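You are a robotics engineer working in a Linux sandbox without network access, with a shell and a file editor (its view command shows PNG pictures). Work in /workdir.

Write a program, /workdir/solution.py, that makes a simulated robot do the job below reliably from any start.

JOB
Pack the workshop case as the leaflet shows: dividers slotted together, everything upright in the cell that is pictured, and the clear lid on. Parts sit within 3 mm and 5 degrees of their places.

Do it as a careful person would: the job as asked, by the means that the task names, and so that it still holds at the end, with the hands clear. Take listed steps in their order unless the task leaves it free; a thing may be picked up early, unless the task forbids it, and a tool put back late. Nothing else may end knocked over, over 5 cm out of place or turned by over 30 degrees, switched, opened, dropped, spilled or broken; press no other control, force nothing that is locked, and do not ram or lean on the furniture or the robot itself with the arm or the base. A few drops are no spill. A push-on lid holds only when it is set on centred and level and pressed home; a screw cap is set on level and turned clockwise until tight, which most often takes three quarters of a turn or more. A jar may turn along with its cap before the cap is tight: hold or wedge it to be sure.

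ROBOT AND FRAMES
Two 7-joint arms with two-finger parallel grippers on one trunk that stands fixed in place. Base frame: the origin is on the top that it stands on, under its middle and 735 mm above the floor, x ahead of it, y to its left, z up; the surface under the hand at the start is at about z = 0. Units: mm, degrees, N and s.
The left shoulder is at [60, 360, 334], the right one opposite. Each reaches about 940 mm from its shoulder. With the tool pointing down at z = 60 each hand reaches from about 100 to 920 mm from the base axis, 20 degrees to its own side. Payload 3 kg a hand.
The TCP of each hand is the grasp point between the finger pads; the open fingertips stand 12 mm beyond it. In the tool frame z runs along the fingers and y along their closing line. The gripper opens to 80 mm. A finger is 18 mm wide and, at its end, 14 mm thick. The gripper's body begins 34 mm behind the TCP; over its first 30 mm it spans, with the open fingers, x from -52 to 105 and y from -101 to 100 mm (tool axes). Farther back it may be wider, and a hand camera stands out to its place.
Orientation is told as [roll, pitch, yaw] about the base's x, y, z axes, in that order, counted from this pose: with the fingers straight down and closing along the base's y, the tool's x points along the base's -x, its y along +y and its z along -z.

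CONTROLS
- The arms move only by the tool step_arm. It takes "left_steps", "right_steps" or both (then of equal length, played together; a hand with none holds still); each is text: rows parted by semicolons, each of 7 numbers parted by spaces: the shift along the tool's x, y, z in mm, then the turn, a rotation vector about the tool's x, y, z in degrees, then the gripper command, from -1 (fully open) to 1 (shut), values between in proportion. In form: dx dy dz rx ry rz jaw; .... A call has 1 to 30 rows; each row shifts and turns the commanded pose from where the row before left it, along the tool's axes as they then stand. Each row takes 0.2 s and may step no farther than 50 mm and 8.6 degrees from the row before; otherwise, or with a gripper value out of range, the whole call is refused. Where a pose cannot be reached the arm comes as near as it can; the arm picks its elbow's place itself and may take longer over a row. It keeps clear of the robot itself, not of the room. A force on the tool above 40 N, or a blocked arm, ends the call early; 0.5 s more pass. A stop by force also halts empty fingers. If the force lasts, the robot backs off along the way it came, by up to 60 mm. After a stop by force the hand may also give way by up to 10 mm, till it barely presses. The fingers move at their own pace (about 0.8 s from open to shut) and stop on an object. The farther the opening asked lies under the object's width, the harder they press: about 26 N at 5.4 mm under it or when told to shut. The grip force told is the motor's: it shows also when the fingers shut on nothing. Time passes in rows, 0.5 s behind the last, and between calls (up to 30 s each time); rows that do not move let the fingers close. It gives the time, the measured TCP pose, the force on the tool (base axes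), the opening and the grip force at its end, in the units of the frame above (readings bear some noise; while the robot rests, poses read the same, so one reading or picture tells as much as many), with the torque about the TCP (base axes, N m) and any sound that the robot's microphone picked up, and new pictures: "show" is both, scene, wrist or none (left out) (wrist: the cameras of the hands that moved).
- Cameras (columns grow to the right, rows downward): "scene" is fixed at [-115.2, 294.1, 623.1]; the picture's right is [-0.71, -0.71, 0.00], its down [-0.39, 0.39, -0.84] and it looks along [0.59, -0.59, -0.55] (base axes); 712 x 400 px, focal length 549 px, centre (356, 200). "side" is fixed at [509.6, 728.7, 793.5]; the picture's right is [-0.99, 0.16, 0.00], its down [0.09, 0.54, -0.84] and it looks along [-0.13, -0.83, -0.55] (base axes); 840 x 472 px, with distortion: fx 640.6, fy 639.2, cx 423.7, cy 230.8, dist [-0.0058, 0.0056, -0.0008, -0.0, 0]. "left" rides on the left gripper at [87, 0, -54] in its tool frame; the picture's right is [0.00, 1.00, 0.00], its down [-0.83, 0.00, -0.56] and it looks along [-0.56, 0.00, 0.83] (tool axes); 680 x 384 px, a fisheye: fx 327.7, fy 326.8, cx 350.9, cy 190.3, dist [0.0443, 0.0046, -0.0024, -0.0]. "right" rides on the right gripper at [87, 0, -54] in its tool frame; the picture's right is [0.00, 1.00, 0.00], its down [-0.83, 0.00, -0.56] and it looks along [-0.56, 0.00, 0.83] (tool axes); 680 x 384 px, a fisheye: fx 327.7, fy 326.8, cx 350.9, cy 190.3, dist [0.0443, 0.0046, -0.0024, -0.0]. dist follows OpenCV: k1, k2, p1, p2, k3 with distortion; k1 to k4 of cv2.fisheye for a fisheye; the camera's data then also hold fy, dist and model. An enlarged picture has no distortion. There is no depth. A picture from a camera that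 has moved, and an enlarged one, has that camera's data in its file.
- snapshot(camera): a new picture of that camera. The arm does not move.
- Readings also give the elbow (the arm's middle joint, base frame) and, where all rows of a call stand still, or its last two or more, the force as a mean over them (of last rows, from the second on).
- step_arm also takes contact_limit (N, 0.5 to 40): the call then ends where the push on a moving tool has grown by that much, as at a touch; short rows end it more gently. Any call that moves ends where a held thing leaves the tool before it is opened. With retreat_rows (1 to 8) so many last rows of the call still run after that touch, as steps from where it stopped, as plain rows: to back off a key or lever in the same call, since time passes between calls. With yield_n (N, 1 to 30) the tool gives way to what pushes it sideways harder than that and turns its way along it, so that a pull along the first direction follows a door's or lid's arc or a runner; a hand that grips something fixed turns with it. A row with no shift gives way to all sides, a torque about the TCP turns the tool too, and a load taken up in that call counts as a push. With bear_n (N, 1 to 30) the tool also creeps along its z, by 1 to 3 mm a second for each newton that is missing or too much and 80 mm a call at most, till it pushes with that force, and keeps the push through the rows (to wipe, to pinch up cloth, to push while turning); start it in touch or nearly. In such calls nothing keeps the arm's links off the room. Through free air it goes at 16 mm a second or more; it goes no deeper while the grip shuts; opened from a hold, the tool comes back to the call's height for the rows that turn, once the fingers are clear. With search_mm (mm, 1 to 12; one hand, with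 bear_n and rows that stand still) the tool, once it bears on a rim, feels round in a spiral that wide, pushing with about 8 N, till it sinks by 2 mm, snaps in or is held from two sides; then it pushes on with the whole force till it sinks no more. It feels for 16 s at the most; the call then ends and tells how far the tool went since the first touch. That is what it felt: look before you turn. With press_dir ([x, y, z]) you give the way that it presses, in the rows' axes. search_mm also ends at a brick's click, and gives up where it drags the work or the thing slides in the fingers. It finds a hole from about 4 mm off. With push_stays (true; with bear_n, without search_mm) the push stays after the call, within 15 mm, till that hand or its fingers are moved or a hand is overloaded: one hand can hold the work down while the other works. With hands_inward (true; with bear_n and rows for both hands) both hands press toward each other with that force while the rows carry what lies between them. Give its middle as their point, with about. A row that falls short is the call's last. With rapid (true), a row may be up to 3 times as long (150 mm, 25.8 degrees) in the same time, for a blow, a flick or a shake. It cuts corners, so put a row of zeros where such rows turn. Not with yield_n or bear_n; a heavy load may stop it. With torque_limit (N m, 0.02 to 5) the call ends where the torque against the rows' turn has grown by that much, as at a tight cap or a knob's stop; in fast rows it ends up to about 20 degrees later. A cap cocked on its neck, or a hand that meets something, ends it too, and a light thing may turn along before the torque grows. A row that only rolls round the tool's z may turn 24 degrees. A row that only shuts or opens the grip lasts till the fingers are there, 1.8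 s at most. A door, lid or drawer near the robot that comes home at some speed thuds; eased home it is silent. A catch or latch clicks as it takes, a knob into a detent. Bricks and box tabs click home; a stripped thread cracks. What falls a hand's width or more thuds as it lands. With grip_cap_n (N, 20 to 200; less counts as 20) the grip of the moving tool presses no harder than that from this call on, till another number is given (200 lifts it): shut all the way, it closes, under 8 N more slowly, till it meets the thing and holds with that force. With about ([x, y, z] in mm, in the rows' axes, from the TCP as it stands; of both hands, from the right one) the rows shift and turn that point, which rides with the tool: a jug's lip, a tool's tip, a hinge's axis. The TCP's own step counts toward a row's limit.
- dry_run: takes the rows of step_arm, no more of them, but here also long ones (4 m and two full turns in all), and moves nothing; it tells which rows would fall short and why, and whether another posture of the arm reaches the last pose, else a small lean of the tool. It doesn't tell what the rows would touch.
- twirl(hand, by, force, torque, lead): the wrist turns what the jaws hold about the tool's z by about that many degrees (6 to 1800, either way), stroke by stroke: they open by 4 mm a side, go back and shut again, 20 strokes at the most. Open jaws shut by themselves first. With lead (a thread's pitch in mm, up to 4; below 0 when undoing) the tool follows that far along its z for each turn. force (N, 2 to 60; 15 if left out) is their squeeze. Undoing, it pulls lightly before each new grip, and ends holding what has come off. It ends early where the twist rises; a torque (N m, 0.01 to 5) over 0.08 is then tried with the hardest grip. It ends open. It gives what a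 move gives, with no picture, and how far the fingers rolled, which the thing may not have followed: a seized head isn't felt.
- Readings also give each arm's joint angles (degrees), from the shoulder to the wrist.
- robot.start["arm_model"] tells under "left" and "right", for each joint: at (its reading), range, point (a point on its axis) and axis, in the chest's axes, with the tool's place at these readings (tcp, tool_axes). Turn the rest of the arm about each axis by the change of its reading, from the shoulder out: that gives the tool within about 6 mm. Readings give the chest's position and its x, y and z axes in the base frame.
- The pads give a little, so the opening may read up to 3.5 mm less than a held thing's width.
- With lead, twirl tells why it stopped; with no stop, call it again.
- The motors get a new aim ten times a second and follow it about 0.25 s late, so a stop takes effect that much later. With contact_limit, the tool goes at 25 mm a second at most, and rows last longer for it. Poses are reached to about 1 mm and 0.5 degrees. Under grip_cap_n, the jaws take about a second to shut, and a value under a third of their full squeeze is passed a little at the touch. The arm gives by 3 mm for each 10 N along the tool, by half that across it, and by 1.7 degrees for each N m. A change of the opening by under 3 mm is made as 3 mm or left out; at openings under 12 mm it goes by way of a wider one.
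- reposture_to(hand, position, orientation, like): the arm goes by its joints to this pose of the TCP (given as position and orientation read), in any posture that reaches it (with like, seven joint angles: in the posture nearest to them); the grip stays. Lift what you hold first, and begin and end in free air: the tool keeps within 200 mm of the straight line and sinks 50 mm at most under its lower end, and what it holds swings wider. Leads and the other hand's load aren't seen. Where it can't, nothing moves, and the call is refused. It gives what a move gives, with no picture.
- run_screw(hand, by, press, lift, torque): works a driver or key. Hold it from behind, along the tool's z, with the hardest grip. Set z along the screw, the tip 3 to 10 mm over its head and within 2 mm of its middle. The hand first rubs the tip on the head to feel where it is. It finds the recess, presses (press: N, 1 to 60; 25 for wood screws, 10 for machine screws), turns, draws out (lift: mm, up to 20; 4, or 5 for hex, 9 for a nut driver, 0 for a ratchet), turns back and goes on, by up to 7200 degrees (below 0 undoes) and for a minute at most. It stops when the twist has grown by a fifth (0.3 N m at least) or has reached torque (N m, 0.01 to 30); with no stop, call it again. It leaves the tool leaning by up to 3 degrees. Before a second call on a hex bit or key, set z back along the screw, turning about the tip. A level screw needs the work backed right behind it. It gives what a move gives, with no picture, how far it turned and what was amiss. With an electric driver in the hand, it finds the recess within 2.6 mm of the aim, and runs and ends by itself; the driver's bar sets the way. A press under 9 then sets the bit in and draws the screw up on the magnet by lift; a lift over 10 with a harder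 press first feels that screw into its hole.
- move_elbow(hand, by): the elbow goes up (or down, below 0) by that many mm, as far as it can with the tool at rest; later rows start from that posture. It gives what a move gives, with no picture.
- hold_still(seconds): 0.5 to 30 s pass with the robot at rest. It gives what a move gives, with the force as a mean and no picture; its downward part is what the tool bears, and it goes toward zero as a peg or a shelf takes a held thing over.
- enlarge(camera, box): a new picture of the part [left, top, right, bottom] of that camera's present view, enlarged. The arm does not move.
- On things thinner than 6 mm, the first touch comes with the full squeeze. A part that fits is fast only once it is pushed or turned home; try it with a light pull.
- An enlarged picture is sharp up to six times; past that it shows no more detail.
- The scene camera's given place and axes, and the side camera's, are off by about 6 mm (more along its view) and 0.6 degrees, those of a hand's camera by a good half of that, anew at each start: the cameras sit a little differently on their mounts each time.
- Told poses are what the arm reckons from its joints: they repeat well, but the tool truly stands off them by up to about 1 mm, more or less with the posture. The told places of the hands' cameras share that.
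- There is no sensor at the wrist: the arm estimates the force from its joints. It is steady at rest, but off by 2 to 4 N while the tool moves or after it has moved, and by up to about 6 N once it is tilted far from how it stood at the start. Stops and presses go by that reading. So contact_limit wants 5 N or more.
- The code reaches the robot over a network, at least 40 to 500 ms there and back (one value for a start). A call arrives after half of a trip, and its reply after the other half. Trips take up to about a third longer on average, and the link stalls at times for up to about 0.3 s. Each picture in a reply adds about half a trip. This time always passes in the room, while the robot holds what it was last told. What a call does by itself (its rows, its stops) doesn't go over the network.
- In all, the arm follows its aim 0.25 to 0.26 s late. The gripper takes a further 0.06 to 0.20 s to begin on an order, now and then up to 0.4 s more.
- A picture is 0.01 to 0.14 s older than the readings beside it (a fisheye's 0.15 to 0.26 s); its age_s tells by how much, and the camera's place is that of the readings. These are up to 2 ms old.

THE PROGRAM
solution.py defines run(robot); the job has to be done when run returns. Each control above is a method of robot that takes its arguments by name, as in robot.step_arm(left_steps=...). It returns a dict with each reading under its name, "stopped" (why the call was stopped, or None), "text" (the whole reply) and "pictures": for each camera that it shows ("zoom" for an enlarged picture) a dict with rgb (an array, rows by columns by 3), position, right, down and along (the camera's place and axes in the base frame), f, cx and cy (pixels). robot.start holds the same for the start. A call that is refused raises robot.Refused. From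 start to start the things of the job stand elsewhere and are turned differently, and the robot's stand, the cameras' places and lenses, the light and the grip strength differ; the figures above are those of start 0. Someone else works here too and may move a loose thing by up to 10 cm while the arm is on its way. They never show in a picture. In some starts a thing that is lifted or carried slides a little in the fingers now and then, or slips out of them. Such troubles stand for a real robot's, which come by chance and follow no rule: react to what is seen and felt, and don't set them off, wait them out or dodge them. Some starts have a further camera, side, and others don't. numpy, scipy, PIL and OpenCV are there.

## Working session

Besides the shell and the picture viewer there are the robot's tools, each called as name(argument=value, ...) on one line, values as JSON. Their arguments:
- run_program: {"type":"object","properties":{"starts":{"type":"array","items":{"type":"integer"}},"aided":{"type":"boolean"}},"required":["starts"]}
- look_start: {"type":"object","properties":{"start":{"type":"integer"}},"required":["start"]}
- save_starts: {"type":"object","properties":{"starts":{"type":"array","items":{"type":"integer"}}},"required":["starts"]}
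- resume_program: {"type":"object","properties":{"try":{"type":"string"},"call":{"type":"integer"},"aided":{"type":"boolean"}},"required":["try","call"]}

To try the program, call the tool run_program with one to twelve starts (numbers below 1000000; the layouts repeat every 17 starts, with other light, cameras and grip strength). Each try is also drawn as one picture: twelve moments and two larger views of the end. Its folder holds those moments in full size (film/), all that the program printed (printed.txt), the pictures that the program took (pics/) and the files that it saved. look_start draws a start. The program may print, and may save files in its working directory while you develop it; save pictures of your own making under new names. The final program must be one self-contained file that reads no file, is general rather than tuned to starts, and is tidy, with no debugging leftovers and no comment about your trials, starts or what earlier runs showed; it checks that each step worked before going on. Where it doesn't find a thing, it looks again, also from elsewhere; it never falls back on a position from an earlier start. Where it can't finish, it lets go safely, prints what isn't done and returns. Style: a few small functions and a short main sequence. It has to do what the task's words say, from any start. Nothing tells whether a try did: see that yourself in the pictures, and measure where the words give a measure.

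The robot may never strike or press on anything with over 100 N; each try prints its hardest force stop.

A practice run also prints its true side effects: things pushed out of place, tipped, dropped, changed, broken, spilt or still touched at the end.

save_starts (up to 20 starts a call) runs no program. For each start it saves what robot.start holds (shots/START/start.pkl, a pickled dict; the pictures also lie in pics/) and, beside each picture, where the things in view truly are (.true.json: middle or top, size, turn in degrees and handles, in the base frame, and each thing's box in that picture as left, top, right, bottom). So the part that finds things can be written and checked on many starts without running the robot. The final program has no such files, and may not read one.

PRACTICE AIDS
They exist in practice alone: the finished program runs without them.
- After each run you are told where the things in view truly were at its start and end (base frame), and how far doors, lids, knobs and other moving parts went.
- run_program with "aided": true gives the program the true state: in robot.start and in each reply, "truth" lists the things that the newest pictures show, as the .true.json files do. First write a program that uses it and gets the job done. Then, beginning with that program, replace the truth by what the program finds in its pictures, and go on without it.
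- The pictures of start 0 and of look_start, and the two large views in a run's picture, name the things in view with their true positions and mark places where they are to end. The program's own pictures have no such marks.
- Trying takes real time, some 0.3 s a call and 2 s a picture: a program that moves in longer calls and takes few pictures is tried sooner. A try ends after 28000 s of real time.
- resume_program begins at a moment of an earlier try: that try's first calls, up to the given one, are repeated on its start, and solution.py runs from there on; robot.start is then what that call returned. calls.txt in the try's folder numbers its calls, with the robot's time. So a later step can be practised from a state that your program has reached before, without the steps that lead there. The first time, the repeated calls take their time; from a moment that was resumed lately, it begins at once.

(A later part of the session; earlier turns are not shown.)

```bash
cd /workdir && ls && cat mk.sh && wc -l src/* && cat src/1_things.py src/2_vision.py
```

```text
__pycache__
body.py
d1.py
fitdev.py
he0.npy
k2.py
kin.py
lg.sh
lib.py
m1.py
m2.py
m3.py
m4.py
mc.py
mk.sh
mont.py
ortho.py
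ov.py
pics
refit.py
runs
shots
sizes.py
solution.py
src
src_v1
start0
strip.py
summ.py
t1.py
t2.py
t3.py
tb.sh
v
#!/bin/bash
cd /workdir
if [ "$1" = final ]; then cat src/[1-5]_*.py | grep -v "^ *note(" > solution.py; else cat src/[1-5]_*.py src/9_debug.py > solution.py; fi
python3 -m py_compile solution.py; wc -l solution.py
  197 src/1_things.py
  162 src/2_vision.py
  146 src/3_arm.py
   67 src/4_plan.py
  470 src/5_job.py
   74 src/9_debug.py
 1116 total
"""Pack the workshop case as its leaflet shows.

Lengths are in mm, angles in degrees, poses are 4x4 matrices in the base frame.
Things are found by fitting their outlines to pictures from the hand cameras.
"""
from collections import namedtuple
from copy import copy
from itertools import chain, product
from operator import itemgetter

import cv2
import numpy as np
from numpy.linalg import inv, norm
from scipy import fft
from scipy.ndimage import gaussian_filter1d
from scipy.optimize import least_squares
from scipy.spatial.transform import Rotation

BOARD = 8           # height of the work board
CASE_DEPTH = 28     # from the case's rim down to its floor
PITCH = 56          # from one cell to the next
CASE_DISTANCE = 285  # nearer to the robot than this, the hands hardly get at the case
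DOWN = np.diag([-1., 1., -1., 1.])


class Trouble(Exception):
    """A step did not work."""


# ---------------------------------------------------------------- geometry

def frame(x=0, y=0, z=0, roll=0, lean=0, yaw=0):
    pose = np.eye(4)
    pose[:3, :3] = Rotation.from_euler('xyz', [roll, lean, yaw], degrees=True).as_matrix()
    pose[:3, 3] = x, y, z
    return pose


def figures(pose):
    """The six numbers from which frame() builds this pose."""
    return np.r_[pose[:3, 3], Rotation.from_matrix(pose[:3, :3]).as_euler('xyz', degrees=True)]


def apply(pose, points):
    return points @ np.swapaxes(pose[..., :3, :3], -1, -2) + pose[..., None, :3, 3]


def raised(pose, by):
    return frame(z=by) @ pose


# ---------------------------------------------------------------- things

def line(start, end, normal, count):
    """Points of an edge, each with the direction that leads off the thing's face."""
    share = (np.arange(count)[:, None] + .5) / count
    return np.c_[(1 - share) * start + share * end, np.tile(normal, (count, 1))]


def rectangle(length, width, x=0, z=0, out=1, spacing=3):
    a, b = length / 2, width / 2
    along, across = max(3, int(length / spacing)), max(3, int(width / spacing))
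    keep = min(a - 1.5, a * .95), max(b - 1.5, b * .5)
    return np.vstack([edge for s in (-1, 1) for edge in (
        line((x - keep[0], s * b, z), (x + keep[0], s * b, z), (0, s * out, 0), along),
        line((x + s * a, -keep[1], z), (x + s * a, keep[1], z), (s * out, 0, 0), across))])


def circle(diameter, out=1, start=0, end=360):
    angle = np.radians(np.arange(start + 3, end, 6))
    radial = np.c_[np.cos(angle), np.sin(angle), 0 * angle]
    return np.c_[radial * diameter / 2, radial * out]


def hue(degrees, saturation):
    """A tint: turns a picture into a map in which faces of this colour are bright."""
    def tint(rgb):
        h, s, v = cv2.split(cv2.cvtColor(rgb, cv2.COLOR_RGB2HSV))
        off = np.abs((h - degrees + 180) % 360 - 180)
        return v * np.clip(2 - off / 14, 0, 1) * np.clip(5 * s / saturation - 3, 0, 1)
    return tint


def blend(*weights):
    return lambda rgb: rgb @ np.float32(weights)


def brightness(rgb):
    return rgb.max(-1)


WOOD = blend(1, .3, -.3)


class Thing:
    """A rigid thing. Its pose is the middle of its top, with x along its length.

    blocks: its solid parts as (x, y, length, width, top, corner radius, slope).
    symmetry: the least turn after which it is the same again.
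    """

    def __init__(self, name, size, tint, edges, symmetry, blocks=None, offsets=(0,), depths=(12,)):
        self.name, self.size, self.tint, self.edges = name, size, tint, edges
        self.symmetry, self.round, self.coloured = symmetry, symmetry < 90, symmetry <= 90
        self.blocks = blocks or [(0, 0, *size[:2], 0, size[0] / 2 * self.round, 0)]
        self.offsets, self.depths = offsets, depths
        self.width, self.thin, self.small = self.blocks[0][3], size[1] < 5, size[0] < 60
        self.pose = None
        self.place = None

    def corners(self, margin=0):
        """The corners of the top, in the thing's own frame."""
        return np.array([(x * (self.size[0] / 2 + margin), y * (self.size[1] / 2 + margin), self.edges[:, 2].min())
                         for x, y in product((-1, 1), repeat=2)])

    def box(self, pose):
        """What cannot be seen through when the thing has this pose: the pose of its middle, and its size."""
        height = -self.blocks[-1][4] or self.size[2]
        return pose @ frame(z=-height / 2), (*self.blocks[0][2:4], height)


def cell(column, row, top):
    """A pose in the case: columns count from the left, row 1 is the far one, -1 the near one."""
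    return frame((column - 1.5) * PITCH, row * PITCH / 2, top - CASE_DEPTH)


def make_case():
    rim = np.vstack([rectangle(232.9, 120.8), rectangle(221, 109, out=-1)])
    walls = [wall for s in (-1, 1) for wall in (
        (0, s * 59.5, 241, 10, 0, 0, 0), (s * 115.5, 0, 10, 129, 0, 0, 0))]
    return Thing('case', (241, 129, 34), WOOD, rim, 180, walls)


def make_parts():
    """What goes into the case, in the leaflet's order, each with its place in the case."""
    def divider(name, length, notches, offsets):
        sides = rectangle(length, 3)
        edges = [sides[[all(abs(x - notch) > 4 for notch in notches) for x in sides[:, 0]]]]
        for s in (-1, 1):
            edges.append(line((s * length / 2, -.8, 0), (s * length / 2, .8, 0), (s, 0, 0), 9))
            edges += [line((x - s * 2.1, -.8, -1.2), (x - s * 2.1, .8, -1.2), (s, 0, 0), 3) for x in notches]
        return Thing(name, (length, 3, 28), WOOD, np.vstack(edges), 180, None, offsets, (16,))

    def cube(name, tint):
        return Thing(name, (50, 50, 46), tint, rectangle(49.6, 49.6), 90, None, (0, 8, -8), (14, 9))

    def tub(name, tint):
        return Thing(name, (50, 50, 45), tint, circle(49.3), 15, depths=(14, 9))

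    def roll(name, tint):
        edges = np.vstack([circle(49.1), circle(28.6, out=-1)[::2]])
        return Thing(name, (50, 50, 22), tint, edges, 15, depths=(8,))

    across = np.array([np.cos(np.radians(198)), np.sin(np.radians(198)), 0])
    dial = np.vstack([circle(40), circle(33.4, -1, 96, 192), line((0, 5, 0), (0, 15, 0), (-1, 0, 0), 15),
                      line(5 * across, 15 * across, np.cross(across, (0, 0, 1)), 15)])
    outline = np.vstack([rectangle(79.4, 13.4, spacing=1.5), rectangle(241, 129, z=-24, out=-1, spacing=5)])
    lid = Thing('lid', (241, 129, 57), blend(0, -.3, -.7), outline, 180,
                [(0, 0, 80, 14, 0, 0, 0), (0, 0, 241, 129, -24, 0, 0)], (0, 14, 28), (18,))
    plan = [
        (divider('long divider', 226, (-PITCH, 0, PITCH), (28, -28)), frame()),
        *[(divider('short divider', 114, (), (24, 30, -28)), frame(x, yaw=90))
          for x in (-PITCH, 0, PITCH)],
        (cube('pink cube', hue(320, .3)), cell(0, 1, 46)),
        (cube('yellow cube', hue(57, .65)), cell(1, 1, 46)),
        (cube('green cube', hue(147, .68)), cell(2, 1, 46)),
        (cube('blue cube', hue(223, .72)), cell(3, 1, 46)),
        (tub('pin tub', hue(26, .66)), cell(0, -1, 45)),
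        (Thing('timer', (50, 50, 40), blend(0, .5, .5), dial, 360, None, (0, 8, -8), (12, 9)), cell(1, -1, 40)),
        (roll('red roll', hue(358, .55)), cell(2, -1, 22)),
        (tub('magnet tub', hue(262, .42)), cell(3, -1, 45)),
        (roll('green roll', hue(147, .68)), cell(2, -1, 44)),
        (lid, frame(z=49))]
    for part, place in plan:
        part.place = place
    return [part for part, _ in plan]


def make_leaflet():
    """The leaflet leans back from its foot, whose middle is its pose; x leads away from the robot."""
    slope, edges = np.tan(np.radians(70)), []
    for inset, out in ((0, 1), (7, -1), (9, 1)):    # the paper's edge and both sides of a printed line
        edges.append(line((inset / slope, -200, inset), (inset / slope, 200, inset), (-out, 0, 0), 50))
        for z, s in product((25, 55, 85), (-1, 1)):
            y = s * (210 - inset)
            edges.append(line((z / slope - 6, y, z), (z / slope + 6, y, z), (0, s * out, 0), 8))
    return Thing('leaflet', (0, 420, -BOARD), blend(1, .5, -.5), np.vstack(edges), 360,
                 [(51, 0, 102, 420, 140, 0, slope), (152, 0, 100, 420, 280, 0, 0)])


def make_room():
    """What never moves: the wall, the right arm's pedestal and the workplace next to this one."""
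    room = Thing('room', (0, 0, 0), None, None, 360, [
        (400, 0, 1000, 1600, BOARD, 0, 0), (400, -800, 1000, 200, 2000, 0, 0),
        (60, -360, 204, 204, 500, 102, 0), (400, 213, 500, 400, 115, 0, 0)])
    room.pose = frame()
    return room


# ---------------------------------------------------------------- vision

# How far the six figures of a pose may be off when a fit begins.
STANDING = np.array([4, 4, .4, .15, .15, 4])        # a thing on the board
ROUGHLY = np.array([5, 5, 5, 1, 1, 3])              # the same, seen by a camera that is not yet calibrated
HELD = np.array([2, 2, 2, 1, 1, 2])                 # a small part in the fingers
HELD_LEVEL = np.array([1.5, 1, 1, .05, .3, 1])      # a long part in the fingers
LOOSELY = np.array([2, 2, 3, 2, 2, 3])              # a part that was let go in the case


def camera_pose(picture):
    pose = frame(*picture['position'])
    axes = np.c_[picture['right'], picture['down'], picture['along']]
    pose[:3, :3] = Rotation.from_matrix(axes).as_matrix()
    return pose


class View:
    """A picture without distortion, and where its camera stood."""

    def __init__(self, picture, mount, boxes):
        self.camera = camera_pose(picture) @ mount
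        self.rgb = cv2.GaussianBlur(np.float32(picture['rgb']) / 255, (0, 0), .6)
        self.f, self.centre = picture['f'], np.array([picture['cx'], picture['cy']])
        self.cover(boxes)

    def project(self, points):
        """The pixels of these points, and how many pixels a millimetre spans there."""
        local = (points - self.camera[:3, 3]) @ self.camera[:3, :3]
        scale = self.f / np.maximum(local[..., 2], 1)
        return self.centre + local[..., :2] * scale[..., None], scale

    def past(self, boxes, points):
        """Whether the camera sees these points past all the boxes."""
        clear = np.full(points.shape[:-1], True)
        for pose, size in boxes:
            eye, ends = apply(inv(pose), self.camera[None, :3, 3]), apply(inv(pose), points)
            low, high = ((side * np.array(size) - eye) / (ends - eye) for side in (-.5, .5))
            clear &= np.minimum(low, high).max(-1) > np.minimum(np.maximum(low, high).min(-1), 1)
        return clear

    def cover(self, boxes):
        """Leave out the parts of the picture that these boxes hide."""
        rays = (np.mgrid[2:self.rgb.shape[1]:4, 2:self.rgb.shape[0]:4].transpose(1, 2, 0) - self.centre) / self.f
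        free = self.past(boxes, apply(self.camera, 1000 * np.dstack([rays, np.ones(rays.shape[:2])])))
        self.free = np.pad(free[1:-1, 1:-1], 1)

    def shows(self, pixels):
        cells = np.clip(pixels / 4, 0, np.array(self.free.shape) - 1).astype(int)
        return self.free[cells[..., 0], cells[..., 1]]

    def share(self, thing, pose):
        """How much of the thing's outline is in view."""
        return self.shows(self.project(apply(pose, thing.edges[:, :3]))[0]).mean()

    def edges(self, thing, pose, window):
        """Near each edge point of the thing: the innermost place where its face ends."""
        points, normals = apply(pose, thing.edges[:, :3]), thing.edges[:, 3:] @ pose[:3, :3].T
        pixels, scale = self.project(points)
        along = self.project(points + np.cross(pose[:3, 2], normals))[0] - pixels
        along /= norm(along, axis=1, keepdims=True) + 1e-9
        across = along[:, ::-1] * (1, -1)
        across *= np.sign(np.sum((self.project(points + normals)[0] - pixels) * across, 1))[:, None]
        limit = np.clip(window * scale, 1.5, 40)
        steps = np.arange(-limit.max() - 4, limit.max() + 4, .5)
        probes = pixels[:, None] + steps[:, None] * across[:, None]
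        profile = np.mean([sample(self.rgb, probes + k * along[:, None]) for k in (-1.5, 0, 1.5)], 0)
        change, rise = (gaussian_filter1d(p, 1.6, axis=1, order=1) for p in (profile, thing.tint(profile)))
        fall = np.where(np.reshape(thing.coloured, (-1, 1)), norm(change, axis=-1) - .002, -rise)
        before, here, after = fall[:, :-2], fall[:, 1:-1], fall[:, 2:]
        peak = (here >= before) & (here > after) & (np.abs(steps[1:-1]) < limit[:, None])
        peak &= (here > .002) & (here > .35 * np.max(here * peak, axis=1, keepdims=True))
        first = np.arange(len(points)), peak.argmax(1)
        bend = np.minimum((before - 2 * here + after)[first], -1e-9)
        offset = steps[1:-1][first[1]] + .25 * (before - after)[first] / bend
        seen = self.shows(pixels)
        return pixels + offset[:, None] * across, across, seen & peak.any(1), seen


def sample(image, pixels):
    return cv2.remap(image, np.float32(pixels), None, cv2.INTER_LINEAR, borderMode=cv2.BORDER_REPLICATE)


def fit(view, thing, pose, slack, window=3):
    """Fit the thing's edges, starting from pose; slack tells how far each of its figures may be off.

    Returns the pose and its support: the share of the edge points in view that agree with it,
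    among those that run lengthwise or those that run across, whichever is less.
    """
    def gaps(change):
        expected, scale = view.project(apply(pose @ frame(*change[:6]), thing.edges[:, :3]))
        return (np.sum((expected - pixels) * across, 1) + change[6]) / np.minimum(scale, 3)

    def misfit(change):
        gap = gaps(change)[hit] * 5 / window
        return np.r_[np.sign(gap) * np.sqrt(np.log1p(gap ** 2)), 2 * change / slack]

    change, slack = np.zeros(7), np.r_[slack, .3]
    for window in (window, max(window / 2, 1.4), 1.2, .8):
        pixels, across, hit, seen = view.edges(thing, pose @ frame(*change[:6]), window)
        change = least_squares(misfit, change, x_scale=slack, method='lm', max_nfev=150).x
    agree, ends = hit & (np.abs(gaps(change)) < .5), np.abs(thing.edges[:, 3]) > .7
    support = min(agree[group].sum() / max(seen[group].sum(), min(group.sum() / 4, 20)) for group in (ends, ~ends))
    return pose @ frame(*change[:6]), support


def depth_inside(block, pose, points):
    """How far the points lie inside a block's outline, and how high its top is at each."""
    x, y, length, width, top, radius, slope = block
    yaw = np.arctan2(pose[1, 0], pose[0, 0])
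    dx, dy = points[..., 0] - pose[0, 3], points[..., 1] - pose[1, 3]
    u, v = dx * np.cos(yaw) + dy * np.sin(yaw) - x, dy * np.cos(yaw) - dx * np.sin(yaw) - y
    outside = np.hypot(np.maximum(np.abs(u) - length / 2 + radius, 0),
                       np.maximum(np.abs(v) - width / 2 + radius, 0))
    return radius - outside, pose[2, 3] + top + slope * u


def outline_field(views, thing, grid, others):
    """The direction, as a complex number, in which the thing's tint falls off on a level grid."""
    field, nearest = np.zeros(grid.shape[:2], np.complex64), np.full(grid.shape[:2], np.inf)
    for view in views:
        pixels = view.project(grid)[0]
        plan = cv2.GaussianBlur(sample(thing.tint(view.rgb), pixels), (0, 0), .8)
        dx, dy = np.gradient(-plan)
        distance = norm(grid - view.camera[:3, 3], axis=-1)
        better = view.shows(pixels) & (distance < nearest)
        field[better] = ((dx + 1j * dy) / (np.hypot(dx, dy) + .015))[better]
        nearest[better] = distance[better]
    for other in others:
        field[depth_inside((0, 0, *other.size[:2], 0, 0, 0), other.pose, grid)[0] > -3] = 0
    return field


def search(views, thing, middle, span, top, yaws=None, others=()):
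    """The level pose, within span of the middle and at this height, at which the thing's outline matches best."""
    radius = norm(thing.edges[:, :2], axis=1).max()
    if yaws is None:
        yaws = [0] if thing.round else np.arange(0, thing.symmetry, min(5, 90 / radius))
    span = np.broadcast_to(span, 2).astype(int)
    xs, ys = (m + fft.ifftshift(np.arange(n) - n // 2) for m, n in
              zip(middle, [fft.next_fast_len(int(2 * (s + radius + 3))) for s in span]))
    spectra = {}
    for z in np.unique(thing.edges[:, 2]):
        grid = np.stack(np.meshgrid(np.sort(xs), np.sort(ys), top + z, indexing='ij'), -1)[:, :, 0]
        spectra[z] = fft.fft2(fft.ifftshift(outline_field(views, thing, grid, others)))
    allowed = np.outer(np.abs(xs - middle[0]) <= span[0], np.abs(ys - middle[1]) <= span[1])
    best, pose = -np.inf, None
    for yaw in yaws:
        total = 0
        for z, spectrum in spectra.items():
            edges = thing.edges[thing.edges[:, 2] == z]
            points, normals = (edges[:, [0, 3]] + 1j * edges[:, [1, 4]]).T * np.exp(1j * np.radians(yaw))
            kernel = np.zeros_like(spectrum)
            np.add.at(kernel, (np.int_(points.real.round()), np.int_(points.imag.round())), normals)
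            total = total + spectrum * fft.fft2(kernel).conj()
        score = fft.ifft2(total).real * allowed / len(thing.edges)
        i, j = np.unravel_index(score.argmax(), score.shape)
        if score[i, j] > best:
            best, pose = score[i, j], frame(xs[i], ys[j], top, yaw=yaw)
    return pose, best
```

```bash
cd /workdir && cat src/3_arm.py src/4_plan.py
```

```text
# ---------------------------------------------------------------- arms

def hand_points():
    """Points on the hand in the tool frame: x, y, z, the finger they ride on, the room they need."""
    points = [(x, side * y, z, side, 1.5)
              for side, x, z in product((-1, 1), (-9, 0, 9), (12, 8, 4, 0, -6, -15, -25))
              for y in np.linspace(0, np.interp(z, (-25, -6), (26, 14)), 5)]
    shell = [(side * x, y, z) for side in (-1, 1) for x, z in ((19, -34), (30, -52), (30, -95), (20, -135))
             for y in np.linspace(-101, 101, 15)]
    shell += [(x, y, z) for x, z in ((-52, -45), (-52, -80), (-38, -45), (105, -58), (86, -41), (70, -62))
              for y in (-17, 0, 17)]
    shell += [(46 * np.cos(a), 46 * np.sin(a), z) for a in np.radians(range(0, 360, 45))
              for z in (-110, -170, -230, -280)]
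    return np.vstack([points, np.c_[shell, np.tile((0, 4), (len(shell), 1))]])


HAND = hand_points()


def headroom(poses, gap, obstacles, caution=1):
    """How far the hand could sink from each of these poses before it comes too near to anything."""
    points = apply(poses, HAND[:, :3] + np.outer(HAND[:, 3], (0, gap / 2, 0)))
    margin, room = HAND[:, 4] * caution, np.full(poses.shape[:-2], np.inf)
    for thing in obstacles:
        for block in thing.blocks:
            inside, top = depth_inside(block, thing.pose, points)
            over = np.where(inside > -margin, points[..., 2] - top - margin * (1 + block[-1]), np.inf)
            room = np.minimum(room, over.min(-1))
    return room


def rows_between(start, end, jaw, step):
    turn = Rotation.from_matrix(start[:3, :3].T @ end[:3, :3]).as_rotvec(degrees=True)
    shift = start[:3, :3].T @ (end[:3, 3] - start[:3, 3])
    count = max(1, int(np.ceil(max(norm(shift) / step, norm(turn) / 8))))
    back = [Rotation.from_rotvec(-turn * i / count, degrees=True) for i in range(count)]
    return [' '.join(f'{v:.3f}' for v in (*b.apply(shift) / count, *turn / count, jaw)) for b in back]


class Arm:
    def __init__(self, robot, side, shoulder, headings, rest, open_air, outlooks):
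        self.robot, self.side, self.headings, self.outlooks = robot, side, headings, outlooks
        self.shoulder, self.rest, self.open_air = np.array(shoulder), rest @ DOWN, np.array(open_air)
        self.gap, self.mount, self.calibrated = 80, np.eye(4), False
        self.load = self.grip = None    # the thing held, and its pose in the tool frame
        self.read(robot.start)
        self.lens = robot.start['pictures'][side]
        self.eye = inv(self.pose) @ camera_pose(self.lens)

    def read(self, reply):
        self.pose = frame(*reply[self.side + '_position'], *reply[self.side + '_orientation']) @ DOWN
        self.opening = reply[self.side + '_finger_gap']
        return reply.get('stopped')

    def heading(self, poses):
        """The way the hand leans, counted within the range that its wrist can turn."""
        yaw = np.degrees(np.arctan2(-poses[..., 0, 1], poses[..., 1, 1]))
        middle = np.mean(self.headings)
        return (yaw - middle + 180) % 360 - 180 + middle

    def reaches(self, poses):
        """Whether the wrist can be there: at a distance that the elbow allows, and clear of the other shoulder."""
        axis = poses[..., :3, 2]
        wrist = poses[..., :3, 3] - 207 * axis - self.shoulder
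        along = np.sum(wrist * axis, -1)
        stretch = np.hypot(along, norm(wrist - along[..., None] * axis, axis=-1) - 88)
        heading = self.heading(poses)
        clear = norm(wrist - (0, -780 * np.sign(self.shoulder[1]), 0), axis=-1) > 242
        return clear & (stretch > 218) & (stretch < 695) & (heading > self.headings[0]) & (heading < self.headings[1])

    def move(self, *poses, step=45, **limits):
        """Go straight from pose to pose. Returns why the arm stopped early, or None."""
        poses = self.pose, *poses
        rows = [row for start, end in zip(poses, poses[1:])
                for row in rows_between(start, end, 1 - self.gap / 40, step)]
        for first in range(0, len(rows), 30):
            steps = {self.side + '_steps': ';'.join(rows[first:first + 30])}
            stopped = self.read(self.robot.step_arm(**steps, **limits))
            if stopped:
                return stopped

    def go(self, *poses):
        stopped = self.move(*poses)
        if not stopped and norm((self.pose - poses[-1])[:3, 3]) > 3:    # it was pressing on something at first
            stopped = self.move(poses[-1])
        if stopped or norm((self.pose - poses[-1])[:3, 3]) > 6:
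            raise Trouble(f'the {self.side} arm did not get where it should: {stopped or "out of reach"}')

    def nearest_clear(self, pose, obstacles):
        """This pose, drawn toward open air until the arm reaches it and touches nothing."""
        for _ in range(60):
            if self.reaches(pose) and headroom(pose, self.opening, obstacles) > 0:
                break
            away = self.open_air - pose[:3, 3]
            pose = frame(*4 * away / (norm(away) + 1e-9)) @ pose
        return pose

    def travel(self, goal, obstacles, height=140):
        """Go up, over and down to the goal."""
        start, end = (np.r_[figures(p @ DOWN)[:5], self.heading(p)] for p in (self.pose, goal))
        start[2], end[2] = max(start[2], height), max(end[2], height)
        count = 2 + int(max(norm((end - start)[:3]) / 44, norm((end - start)[3:]) / 7.5))
        way = [self.nearest_clear(frame(*spot) @ DOWN, obstacles) for spot in np.linspace(start, end, count)]
        self.go(raised(self.pose, np.clip(height - self.pose[2, 3], 0, 45)), *way,
                raised(goal, np.clip(height - goal[2, 3], 0, 25)), goal)

    def set_gap(self, gap):
        self.gap = gap
        self.move(self.pose)
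        self.read(self.robot.hold_still(seconds=.5))

    def holds(self):
        return self.opening > .4 * self.load.width

    def grasp(self, thing, pose):
        """Close the fingers on the thing, which has this pose, and lift it."""
        self.set_gap(0)
        self.load, self.grip = thing, inv(self.pose) @ pose
        self.grip[1, 3] = 0
        self.go(raised(self.pose, 50))
        if not self.holds():
            raise Trouble(f'the fingers did not close on the {thing.name}')

    def release(self):
        self.set_gap(max(self.load.width + 7, 14))
        self.load = None
        self.go(raised(self.pose, 50))

    def look(self, points, at_load=False):
        """An enlarged picture from the hand's camera that takes in these points."""
        self.read(self.robot.hold_still(seconds=.5))
        local = apply(inv(self.pose @ self.eye), points)
        slopes = np.clip(local[:, :2] / np.maximum(local[:, 2:], 1), -1.6, (1.6, .9))
        half = min(np.ptp(slopes, axis=0).max() * .53 + .1, 1.3)
        x, y = np.clip((slopes.min(0) + slopes.max(0)) / 2, (half - 1.35, -.55), (1.35 - half, .55))
        rays = np.array([(x - half, y), (x, y), (x + half, y)])
        radius = norm(rays, axis=1, keepdims=True) + 1e-9
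        u, v = ((self.lens['cx'], self.lens['cy']) + 1.03 * self.lens['f'] * rays * np.arctan(radius) / radius).T
        box = [int(u[0]), int(v[1] - 5), int(u[2]), int(v[1] + 5)]
        hand = [(self.pose @ frame(z=-64), (42, 202, 60))]
        hand += [(self.pose @ frame(0, side * (self.opening / 2 + 10), -11), (18, 19, 46)) for side in (-1, 1)]
        if self.load and not at_load:
            hand.append(self.load.box(self.pose @ self.grip))
        return View(self.robot.enlarge(camera=self.side, box=box)['pictures']['zoom'], self.mount, hand)


# ---------------------------------------------------------------- planning

Plan = namedtuple('Plan', 'arm grip twist gap')
DICE = np.random.default_rng(0)


def grip_pose(lean, offset, depth):
    """The tool in a thing's frame, with the fingertips reaching depth below its top."""
    tip = 12 * np.cos(np.radians(lean)) + 9 * np.sin(np.radians(lean))
    return frame(offset, 0, tip - depth, lean=lean) @ DOWN


def out_of_reach(arm, poses):
    """No cost for poses that the arm reaches and can rise from, an endless one for the others."""
    return np.where(arm.reaches(poses) & arm.reaches(raised(poses, 55)), 0, np.inf)


def drop_heights(thing, poses, obstacles):
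    """How far above these poses the fingers have to let go so as to touch nothing."""
    drop = np.maximum(-headroom(poses, thing.width + 7, obstacles), 0)
    return np.where(drop < (CASE_DEPTH + 4 if thing.small else 1), drop, np.inf)


def plan_grip(arms, thing, start, target, obstacles, variety=0):
    """The arm and the grip with which the thing is best taken at start to be left at the target, or None.

    With variety, a grip that is a little worse may be chosen: another one than that which did not work.
    """
    ways = np.array(list(product(range(0, 53, 4), thing.offsets, thing.depths)))
    yaws = np.arange(0, 360, min(thing.symmetry, 90) if thing.small else 180)
    grips = np.array([frame(yaw=yaw) for yaw in yaws])[:, None] @ [grip_pose(*way) for way in ways]
    approaches = [(0, 12), (0, 6)]    # how far the hand is turned from the thing, and the fingers' play
    if thing.small and not thing.round:
        approaches += [(-7, 12), (7, 12)]
    picks = np.array([start @ frame(yaw=twist) @ grips for twist, _ in approaches])
    places = target @ grips

    pick_cost = np.array([
        np.where(headroom(poses, thing.width + play, obstacles) > 1.5, abs(twist) + 12 - play, np.inf)
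        + 6 * (headroom(poses, thing.width + play, obstacles, caution=2.5) < 0)
        for poses, (twist, play) in zip(picks, approaches)])
    place_cost = .3 * drop_heights(thing, places, obstacles) + variety * DICE.random(places.shape[:2])
    place_cost += .25 * np.abs(ways[:, 0] - 16) + .15 * np.abs(ways[:, 1]) + 4 * (ways[:, 1] < 0)
    place_cost += 2 * (thing.depths[0] - ways[:, 2])
    same = np.where((yaws[:, None] - yaws) % thing.symmetry == 0, 0, np.inf)

    best, plan = np.inf, None
    for rank, arm in enumerate(arms):
        cost = ((pick_cost + out_of_reach(arm, picks))[:, :, None] + same[:, :, None] + 25 * rank
                + place_cost + out_of_reach(arm, places)
                + .03 * np.abs(arm.heading(picks)[:, :, None] - arm.heading(places)))
        if cost.min() < best:
            best, (k, i, _, way) = cost.min(), np.unravel_index(cost.argmin(), cost.shape)
            plan = Plan(arm, grips[i, way], approaches[k][0], thing.width + approaches[k][1])
    return plan


def plan_release(arm, target, obstacles):
    """The turn, of those that leave the held thing the same, in which it is best left at the target,
    and how far above the target it has to be let go; None if it cannot be left there."""
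    turns = np.array([frame(yaw=yaw) for yaw in range(0, 360, arm.load.symmetry)])
    poses = target @ turns @ inv(arm.grip)
    drop = drop_heights(arm.load, poses, obstacles)
    cost = .3 * drop + out_of_reach(arm, poses) + .03 * np.abs(arm.heading(poses) - arm.heading(arm.pose))
    return (turns[cost.argmin()], drop[cost.argmin()]) if cost.min() < np.inf else None
```

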